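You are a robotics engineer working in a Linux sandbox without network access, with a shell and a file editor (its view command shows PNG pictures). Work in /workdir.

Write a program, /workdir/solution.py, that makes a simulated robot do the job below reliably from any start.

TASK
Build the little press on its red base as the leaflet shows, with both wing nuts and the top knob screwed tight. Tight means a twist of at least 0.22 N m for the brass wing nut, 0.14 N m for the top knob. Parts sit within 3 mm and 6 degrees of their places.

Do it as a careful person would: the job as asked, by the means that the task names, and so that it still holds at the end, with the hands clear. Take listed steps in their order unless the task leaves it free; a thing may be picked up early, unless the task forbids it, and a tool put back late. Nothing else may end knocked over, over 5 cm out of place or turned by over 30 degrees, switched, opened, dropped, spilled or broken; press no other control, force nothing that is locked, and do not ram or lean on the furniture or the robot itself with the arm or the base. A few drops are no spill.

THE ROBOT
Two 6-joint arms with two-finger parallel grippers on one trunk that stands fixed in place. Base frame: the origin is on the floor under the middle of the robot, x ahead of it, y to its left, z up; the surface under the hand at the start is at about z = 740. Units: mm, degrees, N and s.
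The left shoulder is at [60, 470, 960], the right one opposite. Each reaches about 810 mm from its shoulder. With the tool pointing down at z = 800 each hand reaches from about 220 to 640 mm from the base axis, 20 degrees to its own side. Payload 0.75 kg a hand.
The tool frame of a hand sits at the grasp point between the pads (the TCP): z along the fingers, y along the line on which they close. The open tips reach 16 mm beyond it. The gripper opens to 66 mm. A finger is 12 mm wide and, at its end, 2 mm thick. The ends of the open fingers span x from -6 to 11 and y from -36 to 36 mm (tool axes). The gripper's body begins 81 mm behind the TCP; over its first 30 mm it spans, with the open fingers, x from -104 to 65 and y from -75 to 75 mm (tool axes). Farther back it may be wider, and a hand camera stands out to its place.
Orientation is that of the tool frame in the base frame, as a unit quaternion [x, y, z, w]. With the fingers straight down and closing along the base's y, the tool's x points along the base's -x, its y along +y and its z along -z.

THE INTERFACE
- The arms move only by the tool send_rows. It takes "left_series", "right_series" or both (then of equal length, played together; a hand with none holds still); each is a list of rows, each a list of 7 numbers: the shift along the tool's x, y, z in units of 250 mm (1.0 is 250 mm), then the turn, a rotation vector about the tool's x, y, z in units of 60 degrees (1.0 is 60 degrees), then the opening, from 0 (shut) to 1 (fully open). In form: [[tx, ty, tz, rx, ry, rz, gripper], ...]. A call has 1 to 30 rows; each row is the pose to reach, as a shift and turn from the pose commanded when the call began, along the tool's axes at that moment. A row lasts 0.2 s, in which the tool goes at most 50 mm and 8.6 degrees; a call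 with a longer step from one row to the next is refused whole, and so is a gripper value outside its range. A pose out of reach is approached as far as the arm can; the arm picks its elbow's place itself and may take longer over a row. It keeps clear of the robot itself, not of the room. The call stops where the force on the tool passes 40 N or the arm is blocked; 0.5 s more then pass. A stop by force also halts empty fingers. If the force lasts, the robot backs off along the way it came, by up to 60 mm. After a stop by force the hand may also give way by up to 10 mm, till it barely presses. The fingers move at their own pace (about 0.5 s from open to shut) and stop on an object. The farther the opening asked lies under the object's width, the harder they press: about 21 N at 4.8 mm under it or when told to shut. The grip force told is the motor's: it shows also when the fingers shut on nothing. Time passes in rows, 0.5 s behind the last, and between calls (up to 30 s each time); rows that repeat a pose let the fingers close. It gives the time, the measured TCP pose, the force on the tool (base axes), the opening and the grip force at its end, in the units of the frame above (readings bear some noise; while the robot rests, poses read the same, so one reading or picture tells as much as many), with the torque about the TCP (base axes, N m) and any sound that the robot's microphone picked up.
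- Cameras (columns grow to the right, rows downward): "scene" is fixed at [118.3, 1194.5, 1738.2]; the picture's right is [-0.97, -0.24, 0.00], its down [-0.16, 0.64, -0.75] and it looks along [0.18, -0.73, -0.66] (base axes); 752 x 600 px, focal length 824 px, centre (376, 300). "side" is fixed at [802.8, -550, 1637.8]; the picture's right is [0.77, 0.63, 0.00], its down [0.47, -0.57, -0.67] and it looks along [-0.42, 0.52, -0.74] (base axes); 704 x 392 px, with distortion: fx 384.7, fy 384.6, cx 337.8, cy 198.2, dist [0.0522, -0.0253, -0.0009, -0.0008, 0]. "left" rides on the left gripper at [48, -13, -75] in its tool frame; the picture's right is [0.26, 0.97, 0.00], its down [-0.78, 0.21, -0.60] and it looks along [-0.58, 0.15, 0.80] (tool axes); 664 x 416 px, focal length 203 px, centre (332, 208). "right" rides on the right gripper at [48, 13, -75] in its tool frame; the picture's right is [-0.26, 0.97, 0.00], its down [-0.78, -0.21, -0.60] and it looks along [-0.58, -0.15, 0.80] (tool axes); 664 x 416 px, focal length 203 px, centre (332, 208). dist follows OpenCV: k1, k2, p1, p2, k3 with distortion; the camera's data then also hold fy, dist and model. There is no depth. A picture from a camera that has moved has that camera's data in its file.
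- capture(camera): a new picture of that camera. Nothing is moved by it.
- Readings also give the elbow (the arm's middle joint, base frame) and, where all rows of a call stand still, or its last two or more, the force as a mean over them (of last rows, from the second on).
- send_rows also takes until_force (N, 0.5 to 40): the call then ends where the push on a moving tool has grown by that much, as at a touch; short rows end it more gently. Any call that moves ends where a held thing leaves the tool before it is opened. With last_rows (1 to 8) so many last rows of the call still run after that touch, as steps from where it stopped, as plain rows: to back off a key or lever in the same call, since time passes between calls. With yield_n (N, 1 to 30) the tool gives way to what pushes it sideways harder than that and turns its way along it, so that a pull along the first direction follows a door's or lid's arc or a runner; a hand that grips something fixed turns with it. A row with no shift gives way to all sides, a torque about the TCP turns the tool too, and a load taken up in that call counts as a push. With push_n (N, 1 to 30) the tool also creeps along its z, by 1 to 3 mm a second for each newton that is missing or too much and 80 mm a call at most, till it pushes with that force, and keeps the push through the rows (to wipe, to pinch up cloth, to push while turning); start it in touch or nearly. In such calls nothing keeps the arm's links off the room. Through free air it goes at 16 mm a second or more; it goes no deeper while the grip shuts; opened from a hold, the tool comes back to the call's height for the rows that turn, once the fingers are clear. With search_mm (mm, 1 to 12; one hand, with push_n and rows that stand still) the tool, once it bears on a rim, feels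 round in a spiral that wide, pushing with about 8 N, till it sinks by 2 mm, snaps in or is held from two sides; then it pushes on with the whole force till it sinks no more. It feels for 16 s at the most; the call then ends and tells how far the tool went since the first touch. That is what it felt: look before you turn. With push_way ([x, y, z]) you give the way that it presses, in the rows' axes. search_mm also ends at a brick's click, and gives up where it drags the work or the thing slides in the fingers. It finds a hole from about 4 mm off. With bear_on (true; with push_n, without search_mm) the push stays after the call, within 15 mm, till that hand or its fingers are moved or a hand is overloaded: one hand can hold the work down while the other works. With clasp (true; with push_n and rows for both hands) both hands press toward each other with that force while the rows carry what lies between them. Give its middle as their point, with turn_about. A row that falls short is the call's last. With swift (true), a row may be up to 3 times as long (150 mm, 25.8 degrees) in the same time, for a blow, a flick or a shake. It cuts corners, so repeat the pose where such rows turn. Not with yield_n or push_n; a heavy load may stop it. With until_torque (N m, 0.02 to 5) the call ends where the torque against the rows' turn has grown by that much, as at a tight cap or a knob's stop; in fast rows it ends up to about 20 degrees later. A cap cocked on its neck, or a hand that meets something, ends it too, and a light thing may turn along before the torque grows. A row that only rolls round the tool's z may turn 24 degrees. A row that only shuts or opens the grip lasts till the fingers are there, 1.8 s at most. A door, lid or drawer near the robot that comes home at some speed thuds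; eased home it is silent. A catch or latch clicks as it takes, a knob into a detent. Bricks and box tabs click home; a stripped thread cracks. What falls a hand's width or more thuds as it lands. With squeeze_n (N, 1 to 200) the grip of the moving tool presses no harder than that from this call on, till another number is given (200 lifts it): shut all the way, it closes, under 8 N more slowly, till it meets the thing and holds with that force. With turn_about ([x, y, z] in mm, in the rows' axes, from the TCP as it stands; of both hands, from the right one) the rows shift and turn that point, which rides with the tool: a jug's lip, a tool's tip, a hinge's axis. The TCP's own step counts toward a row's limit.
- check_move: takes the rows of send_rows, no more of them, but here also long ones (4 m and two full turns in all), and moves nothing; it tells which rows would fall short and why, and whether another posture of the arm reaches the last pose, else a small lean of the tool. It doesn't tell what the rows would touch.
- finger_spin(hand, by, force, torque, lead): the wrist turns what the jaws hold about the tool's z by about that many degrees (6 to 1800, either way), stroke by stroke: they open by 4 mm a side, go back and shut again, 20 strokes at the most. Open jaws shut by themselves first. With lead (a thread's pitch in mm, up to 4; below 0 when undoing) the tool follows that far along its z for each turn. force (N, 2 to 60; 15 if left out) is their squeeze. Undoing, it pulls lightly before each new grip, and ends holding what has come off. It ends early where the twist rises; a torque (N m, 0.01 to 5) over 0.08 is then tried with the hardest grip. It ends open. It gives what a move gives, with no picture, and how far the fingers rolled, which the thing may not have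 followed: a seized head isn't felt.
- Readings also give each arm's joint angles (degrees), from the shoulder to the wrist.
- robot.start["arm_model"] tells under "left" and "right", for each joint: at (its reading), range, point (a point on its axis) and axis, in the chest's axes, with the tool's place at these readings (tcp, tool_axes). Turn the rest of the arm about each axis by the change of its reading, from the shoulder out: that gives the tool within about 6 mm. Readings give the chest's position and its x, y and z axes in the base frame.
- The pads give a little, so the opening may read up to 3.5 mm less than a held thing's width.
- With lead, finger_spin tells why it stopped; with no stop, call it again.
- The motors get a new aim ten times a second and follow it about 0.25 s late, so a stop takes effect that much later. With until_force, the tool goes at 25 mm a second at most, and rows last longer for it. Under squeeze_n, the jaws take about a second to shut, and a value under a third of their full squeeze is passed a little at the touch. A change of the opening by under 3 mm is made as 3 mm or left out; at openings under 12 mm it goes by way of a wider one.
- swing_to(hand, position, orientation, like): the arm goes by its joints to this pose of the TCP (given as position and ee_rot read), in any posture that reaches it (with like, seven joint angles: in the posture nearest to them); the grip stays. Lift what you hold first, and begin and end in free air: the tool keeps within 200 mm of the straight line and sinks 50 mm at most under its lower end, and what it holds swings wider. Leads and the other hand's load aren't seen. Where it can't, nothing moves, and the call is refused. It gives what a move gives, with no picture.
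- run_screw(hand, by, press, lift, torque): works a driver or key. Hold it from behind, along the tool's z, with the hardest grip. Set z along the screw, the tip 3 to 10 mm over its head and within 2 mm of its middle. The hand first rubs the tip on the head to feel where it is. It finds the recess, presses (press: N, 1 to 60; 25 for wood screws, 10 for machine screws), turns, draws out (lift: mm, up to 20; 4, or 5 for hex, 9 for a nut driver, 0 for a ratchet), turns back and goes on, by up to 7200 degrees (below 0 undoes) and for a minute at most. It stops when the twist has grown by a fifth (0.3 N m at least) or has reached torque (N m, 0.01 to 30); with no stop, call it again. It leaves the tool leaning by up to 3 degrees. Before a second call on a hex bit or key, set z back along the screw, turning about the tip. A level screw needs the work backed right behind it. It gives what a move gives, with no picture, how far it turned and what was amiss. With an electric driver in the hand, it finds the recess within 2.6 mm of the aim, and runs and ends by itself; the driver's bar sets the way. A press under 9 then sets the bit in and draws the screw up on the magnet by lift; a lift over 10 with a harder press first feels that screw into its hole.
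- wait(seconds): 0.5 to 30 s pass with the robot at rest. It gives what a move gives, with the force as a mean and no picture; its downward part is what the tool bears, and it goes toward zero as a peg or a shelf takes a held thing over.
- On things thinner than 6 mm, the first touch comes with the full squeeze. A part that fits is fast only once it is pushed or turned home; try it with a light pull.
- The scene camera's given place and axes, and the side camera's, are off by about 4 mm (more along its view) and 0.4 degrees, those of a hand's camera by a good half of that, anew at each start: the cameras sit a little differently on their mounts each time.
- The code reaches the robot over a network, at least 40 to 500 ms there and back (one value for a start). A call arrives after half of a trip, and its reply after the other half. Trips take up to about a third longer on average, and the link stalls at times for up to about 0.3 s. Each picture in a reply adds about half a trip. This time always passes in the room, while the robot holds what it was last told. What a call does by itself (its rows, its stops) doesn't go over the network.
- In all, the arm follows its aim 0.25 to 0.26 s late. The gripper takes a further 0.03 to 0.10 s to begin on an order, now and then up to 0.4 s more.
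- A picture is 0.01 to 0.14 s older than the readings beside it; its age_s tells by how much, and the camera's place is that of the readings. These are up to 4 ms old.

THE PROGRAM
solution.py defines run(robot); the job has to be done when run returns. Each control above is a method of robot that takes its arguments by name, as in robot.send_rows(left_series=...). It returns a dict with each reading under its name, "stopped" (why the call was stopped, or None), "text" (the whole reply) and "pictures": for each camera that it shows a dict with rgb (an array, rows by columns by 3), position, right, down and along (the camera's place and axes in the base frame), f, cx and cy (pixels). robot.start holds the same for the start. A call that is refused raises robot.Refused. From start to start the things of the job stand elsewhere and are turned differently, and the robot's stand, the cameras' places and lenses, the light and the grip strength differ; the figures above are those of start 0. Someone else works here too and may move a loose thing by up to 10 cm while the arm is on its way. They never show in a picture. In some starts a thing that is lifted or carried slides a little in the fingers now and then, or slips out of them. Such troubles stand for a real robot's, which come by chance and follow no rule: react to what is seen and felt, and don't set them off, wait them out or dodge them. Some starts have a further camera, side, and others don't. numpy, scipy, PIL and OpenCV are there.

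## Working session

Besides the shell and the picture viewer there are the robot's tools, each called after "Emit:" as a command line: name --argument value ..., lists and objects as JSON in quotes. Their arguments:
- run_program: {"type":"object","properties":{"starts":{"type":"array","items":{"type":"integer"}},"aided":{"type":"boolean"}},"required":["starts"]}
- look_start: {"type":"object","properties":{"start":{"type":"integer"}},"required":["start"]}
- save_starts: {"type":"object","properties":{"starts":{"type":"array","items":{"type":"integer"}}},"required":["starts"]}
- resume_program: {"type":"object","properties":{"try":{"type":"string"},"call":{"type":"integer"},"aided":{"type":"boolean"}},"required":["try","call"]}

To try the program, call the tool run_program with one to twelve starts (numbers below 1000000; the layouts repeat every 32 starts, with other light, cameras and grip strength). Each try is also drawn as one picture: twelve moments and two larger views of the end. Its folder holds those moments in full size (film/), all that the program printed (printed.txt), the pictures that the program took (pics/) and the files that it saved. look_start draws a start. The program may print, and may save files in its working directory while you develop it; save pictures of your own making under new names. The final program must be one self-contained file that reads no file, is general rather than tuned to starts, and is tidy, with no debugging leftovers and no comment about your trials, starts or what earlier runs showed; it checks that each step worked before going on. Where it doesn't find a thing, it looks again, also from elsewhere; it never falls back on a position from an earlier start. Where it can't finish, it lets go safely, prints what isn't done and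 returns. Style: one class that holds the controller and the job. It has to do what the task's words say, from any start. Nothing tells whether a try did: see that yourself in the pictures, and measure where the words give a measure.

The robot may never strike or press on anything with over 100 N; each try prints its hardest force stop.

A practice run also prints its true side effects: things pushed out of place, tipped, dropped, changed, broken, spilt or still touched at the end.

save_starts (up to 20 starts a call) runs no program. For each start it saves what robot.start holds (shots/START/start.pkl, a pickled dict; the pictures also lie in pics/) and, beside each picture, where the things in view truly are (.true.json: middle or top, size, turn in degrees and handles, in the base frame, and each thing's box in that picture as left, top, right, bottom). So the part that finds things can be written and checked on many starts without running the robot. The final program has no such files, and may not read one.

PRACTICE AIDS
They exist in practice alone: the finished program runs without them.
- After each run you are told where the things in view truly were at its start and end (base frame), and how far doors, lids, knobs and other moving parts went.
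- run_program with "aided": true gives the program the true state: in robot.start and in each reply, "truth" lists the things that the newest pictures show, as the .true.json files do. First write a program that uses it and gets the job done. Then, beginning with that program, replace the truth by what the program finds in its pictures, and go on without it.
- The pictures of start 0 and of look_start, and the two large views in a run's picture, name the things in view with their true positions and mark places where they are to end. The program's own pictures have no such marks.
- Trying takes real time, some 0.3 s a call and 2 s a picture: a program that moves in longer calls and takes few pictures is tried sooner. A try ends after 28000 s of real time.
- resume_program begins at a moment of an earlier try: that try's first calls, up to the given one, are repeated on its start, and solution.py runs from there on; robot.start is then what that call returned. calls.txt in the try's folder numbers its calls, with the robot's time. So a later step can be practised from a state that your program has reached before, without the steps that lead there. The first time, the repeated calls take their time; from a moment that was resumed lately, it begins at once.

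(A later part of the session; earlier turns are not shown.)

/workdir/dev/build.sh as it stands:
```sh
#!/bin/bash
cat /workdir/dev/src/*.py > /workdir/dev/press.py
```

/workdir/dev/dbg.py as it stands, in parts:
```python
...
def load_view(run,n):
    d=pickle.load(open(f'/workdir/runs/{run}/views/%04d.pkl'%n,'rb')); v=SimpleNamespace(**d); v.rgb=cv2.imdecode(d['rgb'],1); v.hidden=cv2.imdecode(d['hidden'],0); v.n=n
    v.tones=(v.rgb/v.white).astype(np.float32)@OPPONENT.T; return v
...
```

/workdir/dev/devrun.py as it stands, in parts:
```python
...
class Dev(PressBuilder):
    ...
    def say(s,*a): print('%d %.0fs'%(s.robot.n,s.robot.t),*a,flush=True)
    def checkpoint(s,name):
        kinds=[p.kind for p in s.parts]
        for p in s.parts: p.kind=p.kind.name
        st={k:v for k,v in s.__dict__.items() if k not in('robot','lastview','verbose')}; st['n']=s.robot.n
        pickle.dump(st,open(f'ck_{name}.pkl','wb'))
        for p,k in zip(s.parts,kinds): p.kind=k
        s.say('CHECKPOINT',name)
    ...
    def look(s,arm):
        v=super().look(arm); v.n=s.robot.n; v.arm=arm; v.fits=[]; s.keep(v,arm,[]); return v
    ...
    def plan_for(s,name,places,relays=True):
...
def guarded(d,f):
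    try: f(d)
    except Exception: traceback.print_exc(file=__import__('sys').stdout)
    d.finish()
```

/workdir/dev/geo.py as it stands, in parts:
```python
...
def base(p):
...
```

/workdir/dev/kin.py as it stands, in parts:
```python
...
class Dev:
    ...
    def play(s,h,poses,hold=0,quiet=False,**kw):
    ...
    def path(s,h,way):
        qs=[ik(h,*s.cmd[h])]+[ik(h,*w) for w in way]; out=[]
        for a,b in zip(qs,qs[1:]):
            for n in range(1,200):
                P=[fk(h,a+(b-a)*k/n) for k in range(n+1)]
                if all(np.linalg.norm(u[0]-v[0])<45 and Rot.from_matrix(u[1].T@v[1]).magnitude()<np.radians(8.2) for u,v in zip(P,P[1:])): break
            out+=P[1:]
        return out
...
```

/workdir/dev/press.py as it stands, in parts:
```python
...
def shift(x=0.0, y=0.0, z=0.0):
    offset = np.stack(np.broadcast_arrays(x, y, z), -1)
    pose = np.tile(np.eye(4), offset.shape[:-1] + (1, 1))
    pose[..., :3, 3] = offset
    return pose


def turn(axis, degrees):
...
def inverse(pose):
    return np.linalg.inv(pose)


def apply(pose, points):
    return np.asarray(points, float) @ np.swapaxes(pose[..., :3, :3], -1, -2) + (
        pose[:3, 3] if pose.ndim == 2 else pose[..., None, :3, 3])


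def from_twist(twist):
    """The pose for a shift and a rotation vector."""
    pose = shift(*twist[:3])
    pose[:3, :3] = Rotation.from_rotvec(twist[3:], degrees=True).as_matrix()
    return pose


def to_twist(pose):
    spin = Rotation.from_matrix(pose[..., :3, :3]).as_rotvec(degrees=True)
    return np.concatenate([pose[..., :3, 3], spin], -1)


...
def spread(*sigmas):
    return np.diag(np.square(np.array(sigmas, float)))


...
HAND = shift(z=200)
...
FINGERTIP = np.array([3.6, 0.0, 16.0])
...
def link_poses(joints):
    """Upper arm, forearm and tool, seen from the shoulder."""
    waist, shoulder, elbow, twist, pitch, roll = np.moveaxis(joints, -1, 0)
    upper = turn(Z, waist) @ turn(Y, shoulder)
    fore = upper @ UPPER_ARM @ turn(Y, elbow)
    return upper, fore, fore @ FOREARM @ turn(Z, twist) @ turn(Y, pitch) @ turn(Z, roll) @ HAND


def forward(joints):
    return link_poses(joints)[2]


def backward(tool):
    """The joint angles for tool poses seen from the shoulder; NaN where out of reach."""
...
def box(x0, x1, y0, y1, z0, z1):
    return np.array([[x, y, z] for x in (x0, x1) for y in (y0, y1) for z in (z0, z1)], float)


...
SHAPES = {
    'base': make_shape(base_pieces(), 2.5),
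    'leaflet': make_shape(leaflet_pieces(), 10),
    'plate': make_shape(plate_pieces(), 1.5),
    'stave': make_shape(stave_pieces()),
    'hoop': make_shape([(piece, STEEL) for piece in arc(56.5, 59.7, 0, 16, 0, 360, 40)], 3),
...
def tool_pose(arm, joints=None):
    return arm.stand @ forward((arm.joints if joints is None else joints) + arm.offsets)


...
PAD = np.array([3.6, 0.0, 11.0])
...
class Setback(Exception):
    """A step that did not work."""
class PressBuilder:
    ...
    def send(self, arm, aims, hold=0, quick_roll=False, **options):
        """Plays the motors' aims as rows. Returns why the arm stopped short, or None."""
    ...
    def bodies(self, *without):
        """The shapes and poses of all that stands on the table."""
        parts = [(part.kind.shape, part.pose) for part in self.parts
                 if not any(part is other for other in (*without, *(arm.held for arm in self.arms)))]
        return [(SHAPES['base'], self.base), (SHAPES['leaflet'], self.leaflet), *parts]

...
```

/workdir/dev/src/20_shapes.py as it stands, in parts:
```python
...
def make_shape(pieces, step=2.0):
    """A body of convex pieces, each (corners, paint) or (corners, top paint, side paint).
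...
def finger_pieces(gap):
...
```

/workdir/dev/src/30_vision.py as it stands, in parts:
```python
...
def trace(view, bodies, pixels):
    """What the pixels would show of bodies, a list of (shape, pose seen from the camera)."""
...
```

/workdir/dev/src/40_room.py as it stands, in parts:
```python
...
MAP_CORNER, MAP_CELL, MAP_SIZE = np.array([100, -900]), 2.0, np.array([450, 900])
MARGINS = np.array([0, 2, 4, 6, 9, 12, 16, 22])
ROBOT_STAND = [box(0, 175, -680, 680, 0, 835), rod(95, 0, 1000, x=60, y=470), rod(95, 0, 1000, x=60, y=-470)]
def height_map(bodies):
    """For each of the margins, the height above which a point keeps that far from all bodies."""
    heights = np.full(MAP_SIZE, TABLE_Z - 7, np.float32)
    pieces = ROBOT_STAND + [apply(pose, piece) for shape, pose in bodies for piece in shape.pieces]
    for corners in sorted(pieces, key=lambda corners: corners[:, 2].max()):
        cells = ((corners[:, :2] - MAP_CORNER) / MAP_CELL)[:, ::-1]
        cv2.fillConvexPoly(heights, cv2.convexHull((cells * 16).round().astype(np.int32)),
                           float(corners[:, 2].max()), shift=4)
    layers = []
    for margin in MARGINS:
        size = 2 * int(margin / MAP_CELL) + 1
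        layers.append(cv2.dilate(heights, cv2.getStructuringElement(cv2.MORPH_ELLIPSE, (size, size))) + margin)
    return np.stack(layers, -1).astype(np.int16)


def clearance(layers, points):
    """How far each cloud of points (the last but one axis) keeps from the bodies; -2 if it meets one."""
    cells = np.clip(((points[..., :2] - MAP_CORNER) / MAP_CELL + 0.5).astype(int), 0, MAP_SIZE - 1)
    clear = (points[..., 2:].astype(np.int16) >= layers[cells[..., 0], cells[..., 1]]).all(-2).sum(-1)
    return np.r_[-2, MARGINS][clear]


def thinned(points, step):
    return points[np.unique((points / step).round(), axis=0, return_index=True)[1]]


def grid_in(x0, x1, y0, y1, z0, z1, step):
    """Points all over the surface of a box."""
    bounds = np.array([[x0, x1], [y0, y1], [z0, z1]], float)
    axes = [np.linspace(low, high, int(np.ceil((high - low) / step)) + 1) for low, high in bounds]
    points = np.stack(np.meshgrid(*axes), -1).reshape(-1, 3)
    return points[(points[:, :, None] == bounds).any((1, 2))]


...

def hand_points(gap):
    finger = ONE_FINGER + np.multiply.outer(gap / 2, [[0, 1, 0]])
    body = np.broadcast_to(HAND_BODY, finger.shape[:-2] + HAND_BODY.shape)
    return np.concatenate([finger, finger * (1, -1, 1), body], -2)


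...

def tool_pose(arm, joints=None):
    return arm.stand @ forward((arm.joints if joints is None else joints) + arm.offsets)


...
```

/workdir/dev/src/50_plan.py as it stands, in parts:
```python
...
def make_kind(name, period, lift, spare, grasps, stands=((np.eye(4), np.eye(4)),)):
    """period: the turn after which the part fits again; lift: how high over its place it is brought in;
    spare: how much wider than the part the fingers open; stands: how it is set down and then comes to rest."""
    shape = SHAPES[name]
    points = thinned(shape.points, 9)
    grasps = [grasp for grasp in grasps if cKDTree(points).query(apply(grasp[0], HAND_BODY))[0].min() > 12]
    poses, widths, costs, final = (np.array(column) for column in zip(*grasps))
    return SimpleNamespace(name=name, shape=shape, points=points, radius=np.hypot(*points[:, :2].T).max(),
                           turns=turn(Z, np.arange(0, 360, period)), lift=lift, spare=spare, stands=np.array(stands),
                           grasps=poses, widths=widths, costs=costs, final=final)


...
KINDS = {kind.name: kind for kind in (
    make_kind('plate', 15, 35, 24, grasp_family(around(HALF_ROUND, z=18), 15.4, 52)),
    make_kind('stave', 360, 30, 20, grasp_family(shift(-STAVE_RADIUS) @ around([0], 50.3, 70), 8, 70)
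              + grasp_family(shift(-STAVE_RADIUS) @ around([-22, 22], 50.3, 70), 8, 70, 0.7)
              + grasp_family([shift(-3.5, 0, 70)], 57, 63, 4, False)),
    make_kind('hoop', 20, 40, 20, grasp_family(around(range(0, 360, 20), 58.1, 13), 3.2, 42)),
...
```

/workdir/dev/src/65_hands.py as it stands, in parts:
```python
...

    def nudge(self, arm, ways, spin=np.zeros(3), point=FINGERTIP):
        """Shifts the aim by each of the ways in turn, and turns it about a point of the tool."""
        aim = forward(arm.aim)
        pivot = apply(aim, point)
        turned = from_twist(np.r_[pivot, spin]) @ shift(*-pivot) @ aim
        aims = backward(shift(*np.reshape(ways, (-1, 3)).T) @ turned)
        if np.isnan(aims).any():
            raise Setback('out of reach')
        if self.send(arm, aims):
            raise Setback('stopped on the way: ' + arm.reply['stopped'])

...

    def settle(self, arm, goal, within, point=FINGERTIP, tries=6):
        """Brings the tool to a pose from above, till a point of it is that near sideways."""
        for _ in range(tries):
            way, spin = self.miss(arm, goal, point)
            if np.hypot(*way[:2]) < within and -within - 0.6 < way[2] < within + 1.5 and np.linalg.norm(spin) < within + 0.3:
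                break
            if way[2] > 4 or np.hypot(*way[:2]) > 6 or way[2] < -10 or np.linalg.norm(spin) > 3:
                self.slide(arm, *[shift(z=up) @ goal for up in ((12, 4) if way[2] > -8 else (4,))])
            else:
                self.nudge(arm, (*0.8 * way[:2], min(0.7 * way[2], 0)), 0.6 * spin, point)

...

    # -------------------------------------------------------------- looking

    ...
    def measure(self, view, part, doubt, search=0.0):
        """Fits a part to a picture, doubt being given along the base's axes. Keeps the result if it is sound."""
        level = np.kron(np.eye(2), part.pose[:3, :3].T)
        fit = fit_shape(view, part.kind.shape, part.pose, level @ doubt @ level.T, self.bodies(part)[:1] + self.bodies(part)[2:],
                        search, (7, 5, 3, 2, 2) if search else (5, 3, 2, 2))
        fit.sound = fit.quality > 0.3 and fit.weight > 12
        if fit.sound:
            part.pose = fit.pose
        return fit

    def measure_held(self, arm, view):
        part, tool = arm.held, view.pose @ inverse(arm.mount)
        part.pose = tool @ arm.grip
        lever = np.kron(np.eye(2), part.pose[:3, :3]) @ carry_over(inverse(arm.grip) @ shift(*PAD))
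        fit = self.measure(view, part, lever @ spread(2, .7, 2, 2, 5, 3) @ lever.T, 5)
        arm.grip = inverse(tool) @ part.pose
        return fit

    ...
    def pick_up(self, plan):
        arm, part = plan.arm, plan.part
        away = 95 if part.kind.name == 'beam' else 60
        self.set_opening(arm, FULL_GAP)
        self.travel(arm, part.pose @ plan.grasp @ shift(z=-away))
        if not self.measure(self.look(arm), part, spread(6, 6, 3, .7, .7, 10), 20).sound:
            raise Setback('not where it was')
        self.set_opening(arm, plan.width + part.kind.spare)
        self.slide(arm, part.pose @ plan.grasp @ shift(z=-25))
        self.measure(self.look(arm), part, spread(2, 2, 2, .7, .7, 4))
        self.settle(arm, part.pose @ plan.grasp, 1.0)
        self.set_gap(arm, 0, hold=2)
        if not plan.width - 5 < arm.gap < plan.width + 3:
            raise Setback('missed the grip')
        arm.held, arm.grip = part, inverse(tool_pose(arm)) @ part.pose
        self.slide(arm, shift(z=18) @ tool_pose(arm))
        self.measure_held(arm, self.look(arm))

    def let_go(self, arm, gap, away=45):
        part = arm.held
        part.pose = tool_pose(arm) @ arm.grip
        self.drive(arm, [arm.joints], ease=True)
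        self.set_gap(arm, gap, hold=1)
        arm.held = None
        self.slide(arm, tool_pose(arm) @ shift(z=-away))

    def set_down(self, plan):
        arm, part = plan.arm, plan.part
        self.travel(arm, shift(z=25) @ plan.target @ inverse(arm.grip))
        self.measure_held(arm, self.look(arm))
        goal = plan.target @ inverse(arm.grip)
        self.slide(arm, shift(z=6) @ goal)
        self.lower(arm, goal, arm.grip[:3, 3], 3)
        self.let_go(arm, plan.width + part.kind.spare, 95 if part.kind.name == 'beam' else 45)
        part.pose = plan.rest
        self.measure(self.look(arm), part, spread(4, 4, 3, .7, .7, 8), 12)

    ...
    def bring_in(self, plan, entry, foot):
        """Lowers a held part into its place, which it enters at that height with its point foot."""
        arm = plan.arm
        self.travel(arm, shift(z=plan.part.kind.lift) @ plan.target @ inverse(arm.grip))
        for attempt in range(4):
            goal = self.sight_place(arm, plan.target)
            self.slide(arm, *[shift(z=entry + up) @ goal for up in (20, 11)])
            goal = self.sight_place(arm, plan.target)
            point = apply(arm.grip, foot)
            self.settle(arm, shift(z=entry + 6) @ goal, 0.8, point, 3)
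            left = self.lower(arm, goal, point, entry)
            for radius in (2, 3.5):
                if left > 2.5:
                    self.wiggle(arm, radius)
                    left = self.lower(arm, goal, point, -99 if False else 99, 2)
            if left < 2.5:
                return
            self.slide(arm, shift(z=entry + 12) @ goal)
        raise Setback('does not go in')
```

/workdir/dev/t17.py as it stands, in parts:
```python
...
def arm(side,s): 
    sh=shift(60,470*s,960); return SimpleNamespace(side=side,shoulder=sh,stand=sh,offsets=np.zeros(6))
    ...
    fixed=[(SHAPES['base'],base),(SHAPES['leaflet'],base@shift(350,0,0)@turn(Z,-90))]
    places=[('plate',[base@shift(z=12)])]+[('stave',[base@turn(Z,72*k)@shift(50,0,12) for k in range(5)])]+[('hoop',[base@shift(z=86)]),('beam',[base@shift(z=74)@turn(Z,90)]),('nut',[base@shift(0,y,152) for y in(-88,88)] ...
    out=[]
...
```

View /workdir/view/a.png

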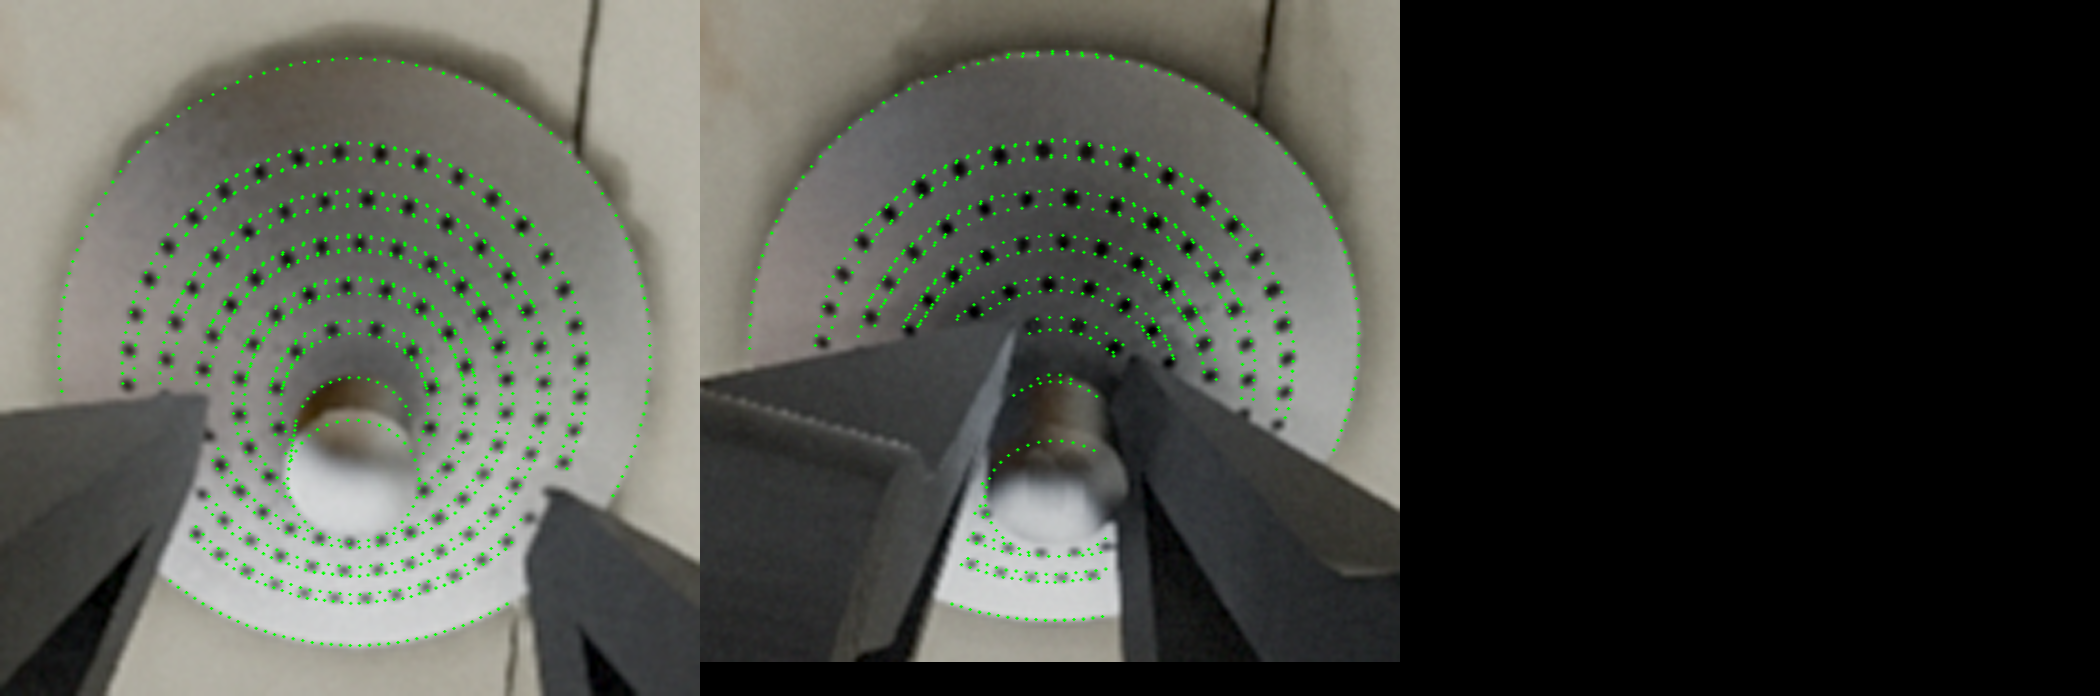

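```bash
cd /workdir/dev; python - <<'E'
p='src/65_hands.py'; s=open(p).read()
a=s.index("    def nudge("); b=s.index("    # -------------------------------------------------------------- looking")
s=s[:a]+'''    def nudge(self, arm, ways, twist=0.0, point=FINGERTIP):
        """Shifts a point of the tool by each of the ways in turn, and turns it about the upright.

        The sideways part is left to the wrist, whose joints have the least play.
        """
        aim = forward(arm.aim)
        wrist, lever = apply(aim, -HAND[:3, 3]), aim[:3, :3] @ (point + HAND[:3, 3])
        poses = []
        for way in np.reshape(ways, (-1, 3)):
            spin = (np.radians(twist) * lever + (-way[1], way[0], 0)) / lever[2]
            rise = shift(z=way[2] - np.cross(spin, lever)[2])
            poses.append(rise @ from_twist(np.r_[wrist, np.degrees(spin)]) @ shift(*-wrist) @ aim)
        aims = backward(np.array(poses))
        if np.isnan(aims).any():
            raise Setback('out of reach')
        if self.send(arm, aims):
            raise Setback('stopped on the way: ' + arm.reply['stopped'])

    @staticmethod
    def miss(arm, goal, point):
        tool = tool_pose(arm)
        return apply(goal, point) - apply(tool, point), to_twist(goal @ inverse(tool))[3:]

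    def settle(self, arm, goal, within, below, point=FINGERTIP):
        """Brings the tool to a pose from above, till a point of it is within so much sideways and in height."""
        for _ in range(12):
            way, spin = self.miss(arm, goal, point)
            aside = np.hypot(*way[:2])
            if aside < within and abs(way[2]) < below and abs(spin[2]) < within + 0.3:
                return
            if way[2] > below or way[2] < -14 or aside > 7 or np.linalg.norm(spin) > 2.5:
                self.slide(arm, *[shift(z=up) @ goal for up in ((16, 7) if way[2] > -14 else (7,))])
            else:
                self.nudge(arm, (*way[:2], min(0.6 * way[2], 0)), 0.8 * spin[2], point)
        way = self.miss(arm, goal, point)[0]
        if np.hypot(*way[:2]) > 2 * within or abs(way[2]) > 2 * below:
            raise Setback('the hand does not come to rest in its place')

    def lower(self, arm, goal, point, slack=0.0):
        """Steers the tool down till it bears on something. Returns how high over goal it stays."""
        way, spin = self.miss(arm, goal, point)
        while way[2] < 6 and slack < (4 if arm.reply[arm.side + '_contact_force'][2] > 7.5 else 9):
            before = way[2]
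            self.nudge(arm, (*np.clip(0.7 * way[:2], -1, 1), -2.5), 0.5 * spin[2], point)
            way, spin = self.miss(arm, goal, point)
            slack = max(slack + 2.5 + before - way[2], 0)
        return -way[2]

    def wiggle(self, arm, radius, point=FINGERTIP):
        angles = np.arange(1, 17) * np.pi / 4
        radii = radius * np.minimum(1, np.linspace(0.4, 1.4, 16))
        ways = np.c_[radii * np.cos(angles), radii * np.sin(angles), 0 * angles]
        self.nudge(arm, np.vstack([ways, np.zeros(3)]), 0, point)

'''+s[b:]
s=s.replace('''        fit = self.measure(view, part, lever @ spread(2, .7, 2, 2, 5, 3) @ lever.T, 5)
''','''        fit = self.measure(view, part, lever @ spread(1.5, .15, 1.5, .7, 1.5, .2) @ lever.T)
''')
s=s.replace('''        self.settle(arm, part.pose @ plan.grasp, 1.0)
''','''        self.settle(arm, part.pose @ plan.grasp, 1.0, 2.0)
''')
s=s.replace('''        arm.held, arm.grip = part, inverse(tool_pose(arm)) @ part.pose
''','''        off = to_twist(shift(*-PAD) @ inverse(tool_pose(arm)) @ part.pose @ plan.grasp @ shift(*PAD))
        arm.held, arm.grip = part, shift(*PAD) @ from_twist(off * (1, 0, 1, 1, 1, 0)) @ shift(*-PAD) @ inverse(plan.grasp)
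''')
s=s.replace("self.lower(arm, goal, arm.grip[:3, 3], 3)","self.lower(arm, goal, arm.grip[:3, 3])")
s=s.replace('''            self.settle(arm, shift(z=entry + 6) @ goal, 0.8, point, 3)
            left = self.lower(arm, goal, point, entry)
''','''            self.settle(arm, shift(z=entry + 6) @ goal, 0.7, 4, point)
            left = self.lower(arm, goal, point)
''')
s=s.replace("self.wiggle(arm, radius)","self.wiggle(arm, radius, point)").replace("self.lower(arm, goal, point, -99 if False else 99, 2)","self.lower(arm, goal, point, 2)")
s=s.replace("(7, 5, 3, 2, 2) if search else (5, 3, 2, 2))","(5, 3, 2, 2))")
open(p,'w').write(s)
p='devrun.py'; s=open(p).read()
a=s.index("    def settle("); b=s.index("    def nudge(")
s=s[:a]+'''    def settle(s,arm,goal,within,below,point=FINGERTIP):
        s.trace=(goal,point,[])
        try: super().settle(arm,goal,within,below,point)
        finally:
            if s.verbose>1: s.say('  settle',' '.join(s.trace[2]),s.miss(arm,goal,point)[1].round(1),'elbow %d'%arm.joints[2])
            s.trace=None
    def lower(s,arm,goal,point,slack=0.):
        s.trace=(goal,point,[]); r=super().lower(arm,goal,point,slack)
        if s.verbose>1: s.say('  lower',' '.join(s.trace[2]),s.miss(arm,goal,point)[1].round(1))
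        s.trace=None; return r
    def slide(s,arm,*a,**k):
        super().slide(arm,*a,**k)
        if getattr(s,'trace',None): s.trace[2].append('S(%.1f %.1f %.1f)'%(*-s.miss(arm,*s.trace[:2])[0],))
'''+s[b:]
open(p,'w').write(s)
E
./build.sh; cat > ../solution.py <<'E'
import sys; sys.path.insert(0,'/workdir/dev')
from devrun import *
def job(d):
    d.verbose=2
    plan=d.plan_for('plate',[d.base@shift(z=14)]); d.pick_up(plan); d.bring_in(plan,6,(0,0,0)); d.let_go(plan.arm,30); plan.part.placed=True
    d.measure(d.look(plan.arm),plan.part,spread(2,2,2,1,1,.1)); d.checkpoint('plate')
    places=[d.base@turn(Z,72*k)@shift(50,0,14) for k in range(5)]
    while places:
        plan=d.plan_for('stave',places); d.pick_up(plan)
        if not plan.final: d.set_down(plan); continue
        d.bring_in(plan,7.5,(0,0,0)); d.let_go(plan.arm,17); plan.part.placed=True; places=[p for p in places if p is not plan.place]
        d.measure(d.look(plan.arm),plan.part,spread(2,2,2,2,2,2)); d.checkpoint('stave%d'%(5-len(places)))
def run(robot): guarded(Dev(robot,'007_start0/ck_cal'),job)
E
```

```text
(no output)
```

Emit:
resume_program --try "007_start0" --call 26 --aided true

```text
start 0: the program ran to its end; ended at 160 s after 73 calls; force stops 0; side effects: press drain is still touched; picture: runs/012_start0/film.png
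truly, at the start (base frame, mm): drain plate middle [471.0, 288.0, 753.0], turned -15.0 degrees; stave panel middle [270.0, 28.0, 780.0], turned -128.0 degrees; stave panel middle [517.0, 142.0, 780.0], turned -66.0 degrees; stave panel middle [296.0, 545.0, 780.0], turned 10.0 degrees; stave panel middle [285.0, 105.0, 780.0], turned -111.0 degrees; stave panel middle [258.0, 379.0, 780.0], turned 150.0 degrees; press hoop middle [361.0, -326.0, 748.0], turned -128.0 degrees; press beam middle [602.0, -274.0, 797.0], turned -86.0 degrees; hand wheel middle [476.0, -106.0, 746.0], turned 157.0 degrees; brass wing nut middle [377.0, -133.0, 749.0], turned 135.0 degrees; brass wing nut middle [549.0, 5.0, 749.0], turned -129.0 degrees; top knob middle [515.0, -244.0, 751.0], turned 50.0 degrees
truly, at the end (base frame, mm): drain plate middle [409.0, 53.0, 782.0], turned 0.0 degrees; stave panel middle [270.0, 28.0, 780.0], turned -128.0 degrees; stave panel middle [517.0, 142.0, 780.0], turned -66.0 degrees; stave panel middle [296.0, 545.0, 780.0], turned 10.0 degrees; stave panel middle [285.0, 105.0, 780.0], turned -111.0 degrees; stave panel middle [258.0, 379.0, 780.0], turned 150.0 degrees; press hoop middle [361.0, -326.0, 748.0], turned -128.0 degrees; press beam middle [602.0, -274.0, 797.0], turned -86.0 degrees; hand wheel middle [476.0, -106.0, 746.0], turned 157.0 degrees; brass wing nut middle [377.0, -133.0, 749.0], turned 135.0 degrees; brass wing nut middle [549.0, 5.0, 749.0], turned -129.0 degrees; top knob middle [515.0, -244.0, 751.0], turned 50.0 degrees; leaflet middle [762.0, 95.0, 873.0], turned -96.0 degrees
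843 [411.6 55.0 770.6 yaw -0.2 tilt 0.4] moved [-0. -0.  0.  0. -0.  0.] true [412  49 783] y0 t1 z[770 797]
58 109s   base q0.52 w334 [ 0.1 -0.1 -0.7  0.  -0.1 -0.1]
59 110s   settle (-0.1 -0.3 1.9|2) [-0.1  0.  -0.1] elbow 59
65 115s   lower (0.1 -0.3 12.8|2) (0.2 -0.8 10.7|3) (0.4 -0.9 10.5|5) (1.6 -1.7 10.1|6) (1.4 -1.9 10.0|7) (1.5 -1.9 10.0|10) [0.5 0.3 0. ]
66 119s   wiggle sank 0.9
67 120s   lower (1.6 -3.7 8.9|11) [0.9 0.2 0.2]
68 124s   wiggle sank -0.1
69 125s   lower (0.9 -4.2 8.9|10) [ 0.8  0.1 -0.1]
71 125s   fit plate q0.52 w843 [408.8 57.6 770.5 yaw -0.1 tilt 0.5] moved [-0.  0. -0.  0.  0. -0.] true [409  52 783] y0 t1 z[769 797]
71 125s   base q0.51 w318 [ 0.1 -0.3  0.1 -0.  -0.1 -0.1]
73 127s   fit plate q0.51 w844 [412.0 55.2 771.4 yaw -0.1 tilt 0.3] moved [-0.  -0.   0.   0.1 -0.  -0. ] true [412  50 784] y0 t1 z[770 798]
73 127s   base q0.52 w325 [-0.1 -0.1 -0.5  0.  -0.1 -0.1]
75 129s   settle (1.8 -1.2 4.9|3) (-0.1 0.4 -0.0|1) [-0.1 -0.3  0. ] elbow 59
79 132s   lower (-1.0 0.6 11.0|3) (-0.6 0.0 10.6|5) (-0.3 -1.3 9.9|7) (1.0 -3.4 8.9|8) [ 0.8 -0.   0.2]
80 136s   wiggle sank 0.7
82 138s   lower (1.7 -4.6 8.2|7) (0.9 -4.2 8.5|10) [ 0.9  0.1 -0.1]
83 142s   wiggle sank 0.5
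84 143s   lower (1.2 -5.4 7.9|11) [ 1.1  0.1 -0. ]
86 143s   fit plate q0.52 w843 [407.5 55.9 771.3 yaw -0.3 tilt 0.5] moved [-0.  -0.  -0.  -0.2  0.1 -0. ] true [408  50 784] y0 t1 z[770 799]
86 143s   base q0.52 w322 [ 0.  -0.2 -0.5 -0.  -0.1 -0.2]
88 145s   fit plate q0.52 w843 [410.9 54.4 774.9 yaw -0.3 tilt 0.5] moved [-0.  0.  0.  0. -0. -0.] true [411  49 788] y0 t1 z[774 802]
88 145s   base q0.54 w320 [ 0.  -0.1 -0.5 -0.  -0.1 -0.1]
89 146s   settle (0.2 -0.0 2.4|3) [-0.1  0.3 -0.6] elbow 59
94 150s   lower (0.8 -0.7 12.1|2) (-0.3 -0.3 10.9|4) (0.6 -1.3 10.1|6) (1.5 -2.8 9.3|7) (1.3 -2.9 9.3|9) [0.7 0.4 0.2]
95 154s   wiggle sank 0.7
96 155s   lower (1.0 -3.9 8.6|9) [0.7 0.4 0.2]
97 159s   wiggle sank 0.2
98 159s   lower (0.8 -4.9 8.3|11) [ 0.6  0.5 -0.3]
Traceback (most recent call last):
  File "/workdir/dev/devrun.py", line 112, in guarded
    try: f(d)
         ~^^^
  File "solution.py", line 5, in job
    plan=d.plan_for('plate',[d.base@shift(z=14)]); d.pick_up(plan); d.bring_in(plan,6,(0,0,0)); d.let_go(plan.arm,30); plan.part.placed=True
                                                                    ~~~~~~~~~~^^^^^^^^^^^^^^^^
  File "/workdir/dev/press.py", line 1082, in bring_in
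    raise Setback('does not go in')
press.Setback: does not go in
```

```bash
cd /workdir; cat runs/012_start0/printed.txt | cut -c1-260 | head -30; cd dev; python show.py 012_start0 28-60 cols=3 size=520
```

```text
26 0s PLAN plate left cost 0.0 final True lean 0 0 [471.0 288.0 740.0 yaw -15.0 tilt 0.0] -> [410.1 55.2 754.0 yaw 0.0 tilt 0.0]
28 76s   fit plate q0.54 w1081 [472.6 293.6 740.8 yaw -14.8 tilt 0.2] moved [ 0.1  5.8  0.8 -0.1 -0.2  0.2] true [471 288 753] y-15 t0 z[740 767]
30 78s   fit plate q0.54 w1038 [472.7 293.5 740.6 yaw -14.9 tilt 0.3] moved [ 0.1 -0.  -0.2  0.  -0.1 -0. ] true [471 288 753] y-15 t0 z[740 767]
33 80s   settle S(-0.6 -0.9 7.2) (-1.2 -0.4 1.8|4) (0.9 -0.0 0.8|5) [-0.2  0.2  0.2] elbow 94
34 82s   gap 0 -> 15.2 force 20.9
36 82s   fit plate q0.50 w849 [470.5 295.3 755.5 yaw -15.1 tilt 0.6] moved [ 0.1 -0.3  0.1  0.2 -0.2 -0. ] true [469 290 768] y-15 t1 z[754 782]
38 87s   fit plate q0.52 w843 [409.6 52.5 792.3 yaw -0.0 tilt 0.3] moved [-0.   0.1  0.3  0.2  0.1 -0. ] true [410  47 805] y0 t1 z[791 819]
38 87s   base q0.57 w307 [-0.  -0.3 -0.3 -0.  -0.1 -0.1]
40 89s   fit plate q0.52 w843 [410.5 55.9 771.6 yaw -0.1 tilt 0.2] moved [-0.   0.   0.   0.1 -0.  -0. ] true [411  50 784] y0 t0 z[771 798]
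40 89s   base q0.52 w328 [-0.  -0.1 -0.4 -0.  -0.1 -0.1]
46 94s   settle (0.2 0.8 0.4|3) (1.1 -0.9 -1.7|3) (0.1 -1.3 -1.9|0) (-0.7 -1.1 -1.7|2) (-1.2 -0.5 -1.2|1) (-0.1 0.2 -0.9|3) [-0.4  0.1 -0.5] elbow 59
50 97s   lower (1.1 0.2 11.0|4) (1.1 0.1 10.9|6) (1.6 -0.2 10.7|7) (1.6 -1.5 9.6|8) [0.3 0.3 0.7]
51 101s   wiggle sank 0.7
52 102s   lower (1.3 -2.5 9.3|9) [0.7 0.3 0.5]
53 106s   wiggle sank 0.0
54 107s   lower (1.3 -2.9 9.3|11) [0.4 0.3 0.4]
56 108s   fit plate q0.52 w843 [408.5 56.4 768.7 yaw -0.1 tilt 0.2] moved [-0.  0. -0. -0.  0. -0.] true [409  51 782] y0 t0 z[768 795]
56 108s   base q0.50 w315 [-0.  -0.3 -0.3 -0.  -0.1 -0.1]
58 109s   fit plate q0.51 w843 [411.6 55.0 770.6 yaw -0.2 tilt 0.4] moved [-0. -0.  0.  0. -0.  0.] true [412  49 783] y0 t1 z[770 797]
58 109s   base q0.52 w334 [ 0.1 -0.1 -0.7  0.  -0.1 -0.1]
59 110s   settle (-0.1 -0.3 1.9|2) [-0.1  0.  -0.1] elbow 59
65 115s   lower (0.1 -0.3 12.8|2) (0.2 -0.8 10.7|3) (0.4 -0.9 10.5|5) (1.6 -1.7 10.1|6) (1.4 -1.9 10.0|7) (1.5 -1.9 10.0|10) [0.5 0.3 0. ]
66 119s   wiggle sank 0.9
67 120s   lower (1.6 -3.7 8.9|11) [0.9 0.2 0.2]
68 124s   wiggle sank -0.1
69 125s   lower (0.9 -4.2 8.9|10) [ 0.8  0.1 -0.1]
71 125s   fit plate q0.52 w843 [408.8 57.6 770.5 yaw -0.1 tilt 0.5] moved [-0.  0. -0.  0.  0. -0.] true [409  52 783] y0 t1 z[769 797]
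71 125s   base q0.51 w318 [ 0.1 -0.3  0.1 -0.  -0.1 -0.1]
73 127s   fit plate q0.51 w844 [412.0 55.2 771.4 yaw -0.1 tilt 0.3] moved [-0.  -0.   0.   0.1 -0.  -0. ] true [412  50 784] y0 t1 z[770 798]
73 127s   base q0.52 w325 [-0.1 -0.1 -0.5  0.  -0.1 -0.1]
```

View /workdir/view/a.png

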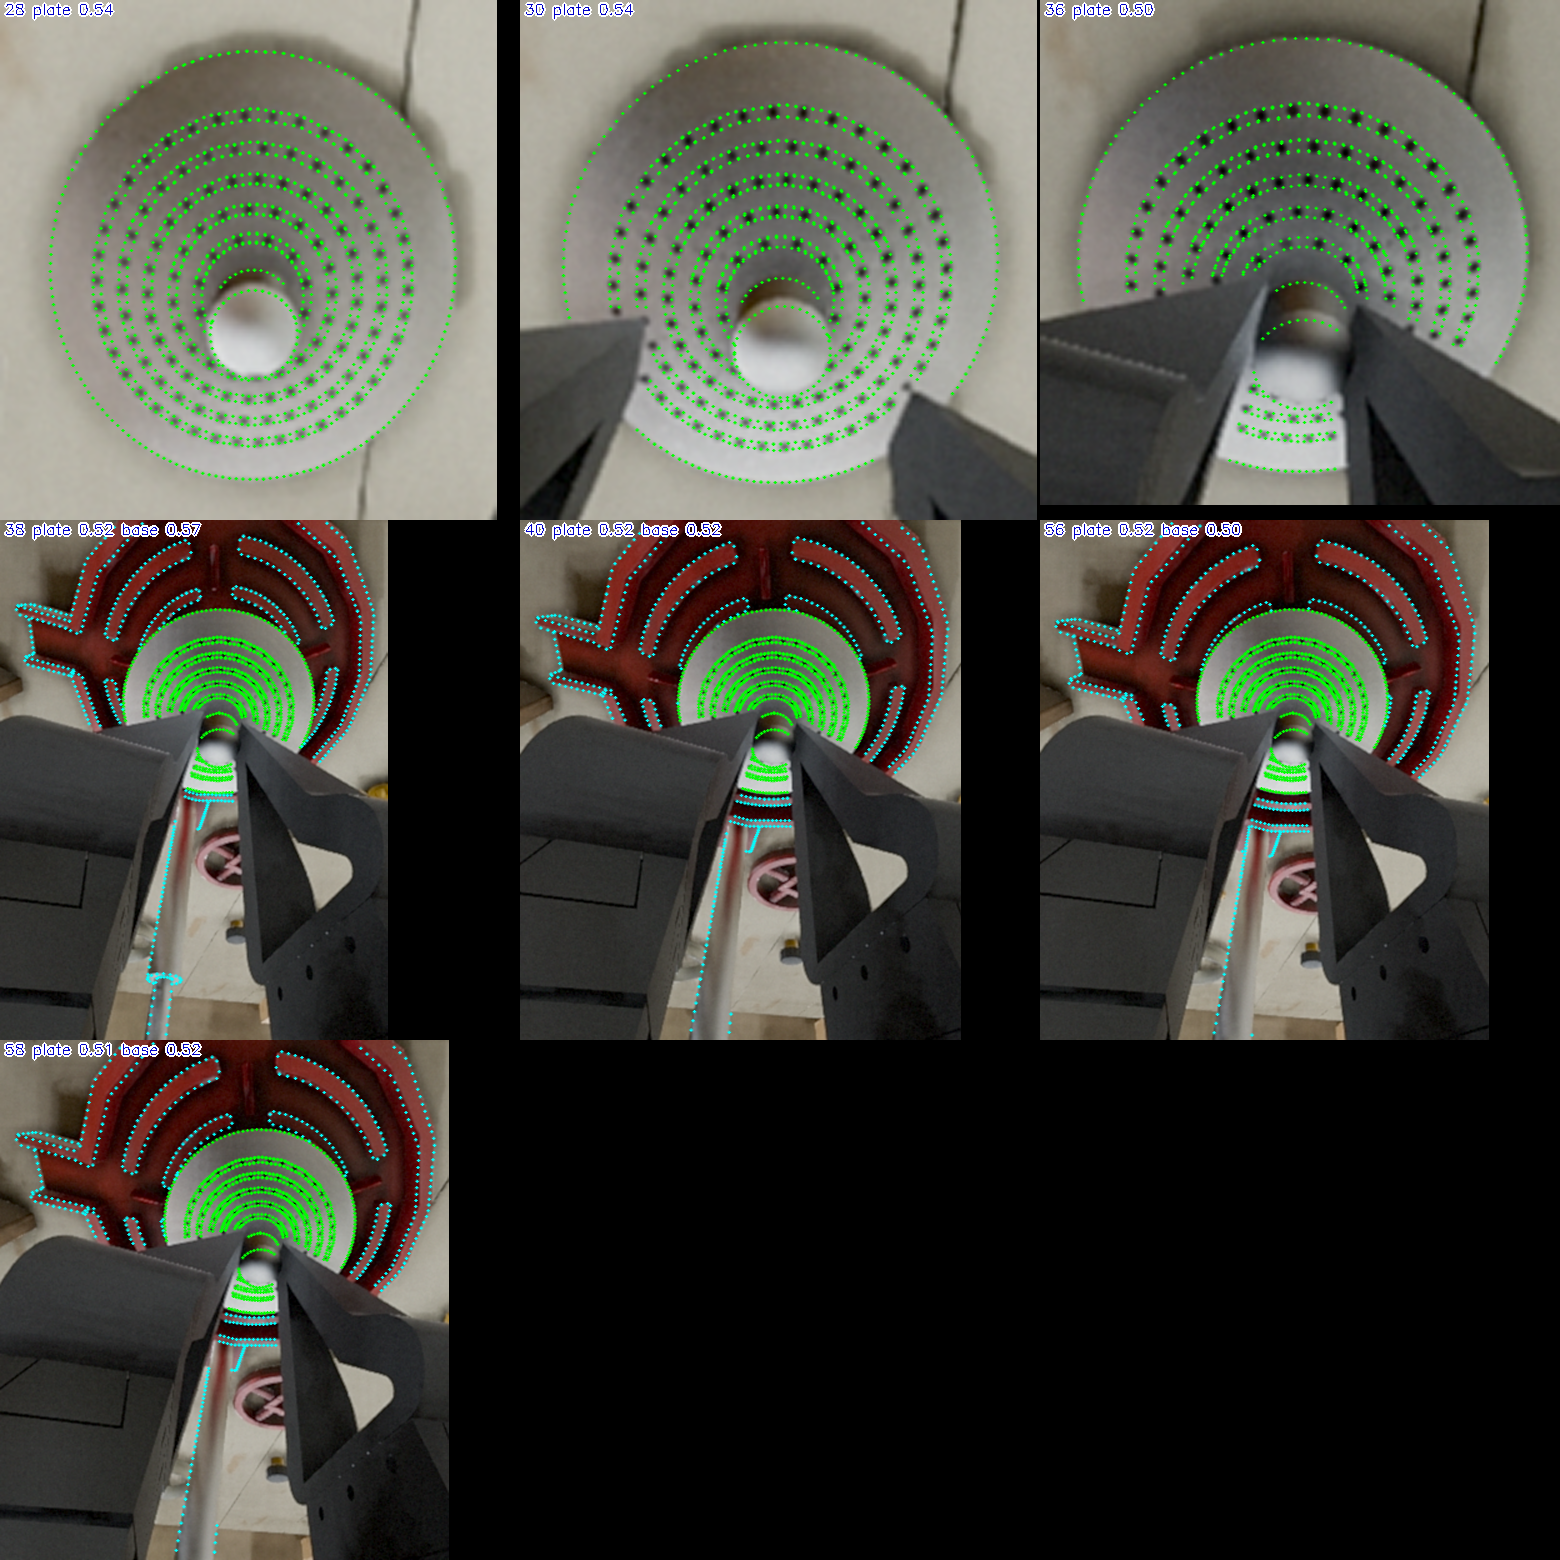

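```bash
cd /workdir; ls runs/012_start0/film; cd dev; python show.py 012_start0 58 full cols=1 size=1300 out=b; python - <<'E'
from dbg import *
v=load_view('012_start0',58); base=v.bodies[0][1]
print(v.tool.round(2)); print(apply(inverse(v.tool)@base,[[0,88,155],[0,-88,155]]))
v=load_view('011_start0',40); print(apply(inverse(v.tool)@base,[[0,88,155],[0,-88,155]]))
E
```

```text
00_74s.png
01_79s.png
02_87s.png
03_101s.png
04_107s.png
05_113s.png
06_119s.png
07_125s.png
08_132s.png
09_150s.png
10_159s.png
11_160s.png
[[  0.     1.     0.   411.5 ]
 [  1.    -0.    -0.    52.64]
 [ -0.     0.    -1.   799.43]
 [  0.     0.     0.     1.  ]]
[[ 90.19  -1.36 -95.96]
 [-85.81  -0.69 -95.2 ]]
[[  67.33   -1.28 -112.59]
 [-106.89   -1.56  -87.61]]
```

View /workdir/view/b.png

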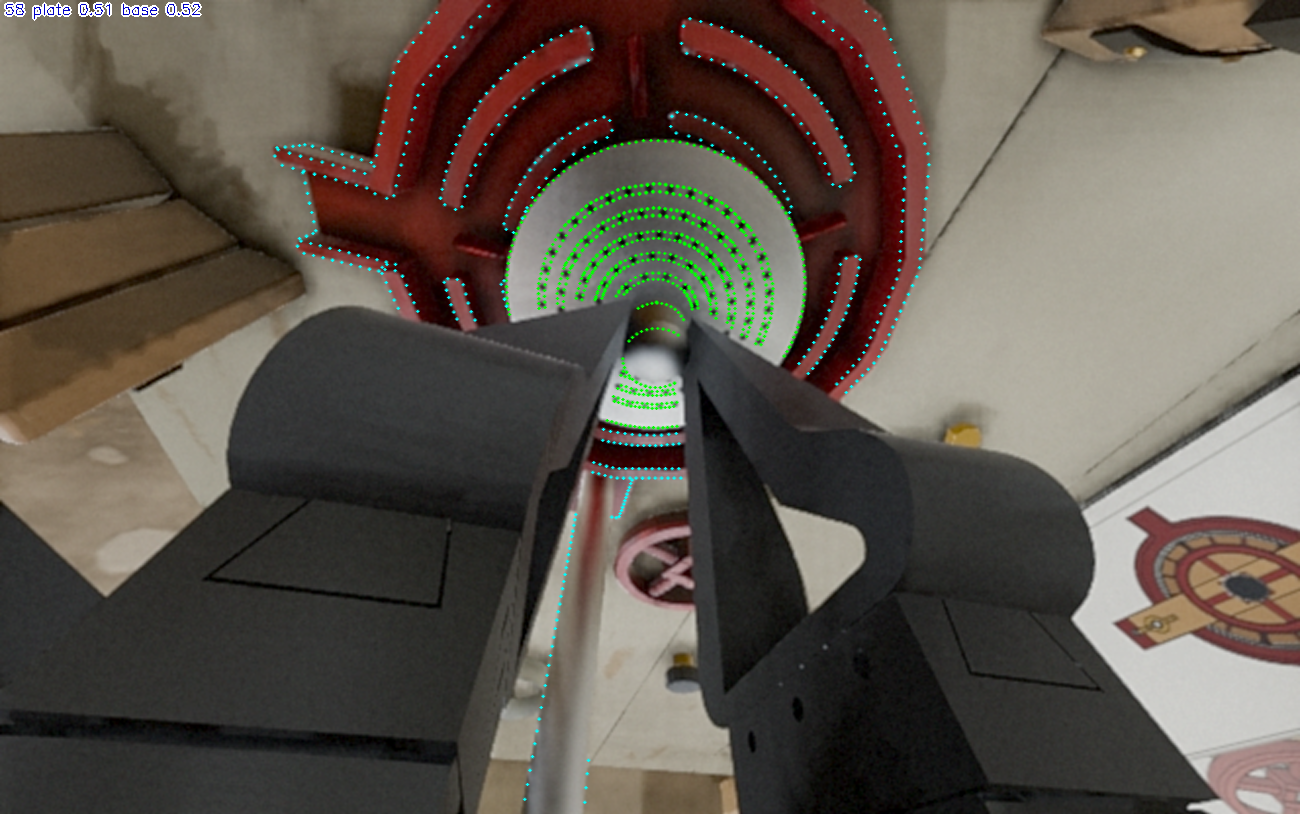

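```bash
cd /workdir/dev; python - <<'E'
p='src/40_room.py'; s=open(p).read()
s=s.replace("MARGINS = np.array([0, 2, 4, 6, 9, 12, 16, 22])","MARGINS = np.array([0, 2, 4, 6, 8, 10, 12, 14, 16, 19, 22, 26, 32])\nTHICK = 10")
a=s.index("def grid_in("); b=s.index("def tool_pose(")
s=s[:a]+'''def thick_points(*bounds):
    """Points whose balls of radius THICK cover the surface of a box."""
    bounds = np.reshape(bounds, (3, 2)) + (THICK, -THICK)
    axes = [np.linspace(low, high, int(np.ceil((high - low) / (1.5 * THICK))) + 1) for low, high in bounds]
    points = np.stack(np.meshgrid(*axes), -1).reshape(-1, 3)
    return points[(points[:, :, None] == bounds).any((1, 2))]


ONE_FINGER = make_shape(finger_pieces(0)[:2], 5).points
ONE_FINGER = np.vstack([thinned(ONE_FINGER, 6), box(-1.25, 8.5, 0, 1.6, 16, 16)[::2]])
HAND_BODY = np.vstack([thick_points(-48, 23, -79, 79, -105, -72), thick_points(13, 69, -30, 30, -99, -64),
                       thick_points(-114, -38, -26, 26, -138, -88), thick_points(-40, 36, -36, 36, -235, -110)])
FOREARM_BODY = thick_points(22, 42, -42, 42, 50, 340)


def finger_points(gap):
    finger = ONE_FINGER + np.multiply.outer(gap / 2, [[0, 1, 0]])
    return np.concatenate([finger, finger * (1, -1, 1)], -2)


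def arm_clearance(arm, joints, points, layers):
    """The clearance of forearm, hand and the points that ride with the tool, for each posture."""
    _, fore, tool = link_poses(joints + arm.offsets)
    tool = arm.stand @ tool
    body = np.concatenate([apply(tool, HAND_BODY), apply(arm.stand @ fore, FOREARM_BODY)], -2)
    return np.minimum(clearance(layers, apply(tool, points)), clearance(layers, body) - THICK)


'''+s[b:]
s=s.replace("""    clear = (points[..., 2:].astype(np.int16) >= layers[cells[..., 0], cells[..., 1]]).all(-2).sum(-1)
""","""    heights = layers.reshape(-1, len(MARGINS)).take(cells[..., 0] * MAP_SIZE[1] + cells[..., 1], 0)
    clear = (points[..., 2:].astype(np.int16) >= heights).all(-2).sum(-1)
""")
s=s.replace("""    layers = []
    for margin in MARGINS:
        size = 2 * int(margin / MAP_CELL) + 1
        layers.append(cv2.dilate(heights, cv2.getStructuringElement(cv2.MORPH_ELLIPSE, (size, size))) + margin)
    return np.stack(layers, -1).astype(np.int16)
""","""    heights, layers = heights.round().astype(np.int16), []
    for margin in MARGINS:
        size = 2 * int(margin / MAP_CELL) + 1
        layers.append(cv2.dilate(heights, cv2.getStructuringElement(cv2.MORPH_ELLIPSE, (size, size))) + int(margin))
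    return np.stack(layers, -1)
""")
open(p,'w').write(s)
for p in ('src/50_plan.py','src/65_hands.py'):
    s=open(p).read(); s=s.replace('hand_points(','finger_points(').replace("HAND_BODY))[0].min() > 12]","HAND_BODY))[0].min() > THICK + 8]"); open(p,'w').write(s)
E
./build.sh; sed -i 's/shift(z=12)/shift(z=14)/; s/shift(50,0,12)/shift(50,0,14)/; s/base@shift(z=86)/base@shift(z=93)/' t17.py; python -c "
from dbg import *
print(len(HAND_BODY),len(FOREARM_BODY),len(ONE_FINGER),{k:len(v.grasps) for k,v in KINDS.items()})
t=time.time(); L=height_map([(SHAPES['base'],shift(400,0,740))]); print(time.time()-t)"; time python t17.py 0 5
```

```text
342 114 126 {'plate': 132, 'stave': 116, 'hoop': 324, 'beam': 161, 'nut': 98, 'wheel': 264, 'knob': 132}
0.1248164176940918
0 [407.  59.] 24s plate l 0.0(0,0); stave l 0.0(0,0); stave l 1.3(0,0); stave l 0.2(10,10); stave l 0.0(0,0); stave l 0.0(0,0); hoop r 0.0(0,0); beam r 1.0(21,21); nut~ r 14.1(14,14); nut~ r 7.9(38,34); nut r 0.0(0,0); nut~ r 19.9(31,31); nut~ r 7.9(38,34); nut l 0.0(0,0); wheel r 1.6(20,20); knob r 1.2(21,21)
5 [461. -49.] 22s plate l 2.5(31,31); stave l 2.7(30,30); stave~ l 5.9(0,0); stave r 0.9(20,20); stave r 2.7(30,30); stave l 2.5(10,10); stave~ l 6.7(20,20); stave r 0.0(0,0); hoop r 0.0(0,0); beam r 1.1(21,21); nut~ l 8.1(38,34); nut l 0.2(10,10); nut~ l 24.8(21,21); nut~ l 7.9(38,34); nut r 0.0(0,0); wheel r 0.0(0,0); knob r 0.2(10,10)
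real	0m48.618s
user	0m44.103s
sys	0m0.549s
```

```bash
cd /workdir; cat > solution.py <<'E'
import sys; sys.path.insert(0,'/workdir/dev')
from devrun import *
def job(d):
    d.verbose=2
    plan=d.plan_for('plate',[d.base@shift(z=14)]); d.pick_up(plan); d.bring_in(plan,6,(0,0,0)); d.let_go(plan.arm,30); plan.part.placed=True
    d.measure(d.look(plan.arm),plan.part,spread(2,2,2,1,1,.1)); d.checkpoint('plate')
    places=[d.base@turn(Z,72*k)@shift(50,0,14) for k in range(5)]
    while places:
        plan=d.plan_for('stave',places); d.pick_up(plan)
        if not plan.final: d.set_down(plan); continue
        d.bring_in(plan,7.5,(0,0,0)); d.let_go(plan.arm,17); plan.part.placed=True; places=[p for p in places if p is not plan.place]
        d.measure(d.look(plan.arm),plan.part,spread(2,2,2,2,2,2)); d.checkpoint('stave%d'%(5-len(places)))
    plan=d.plan_for('hoop',[d.base@shift(z=93)]); plan.target=shift(z=-7)@plan.target; d.pick_up(plan); d.checkpoint('hoopheld')
    d.bring_in(plan,8,(0,0,0)); d.let_go(plan.arm,14); plan.part.placed=True; plan.part.pose=d.base@shift(z=71)
    d.measure(d.look(plan.arm),plan.part,spread(2,2,4,3,3,.1)); d.checkpoint('hoop')
def run(robot): guarded(Dev(robot,'007_start0/ck_cal'),job)
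E
```

```text
(no output)
```

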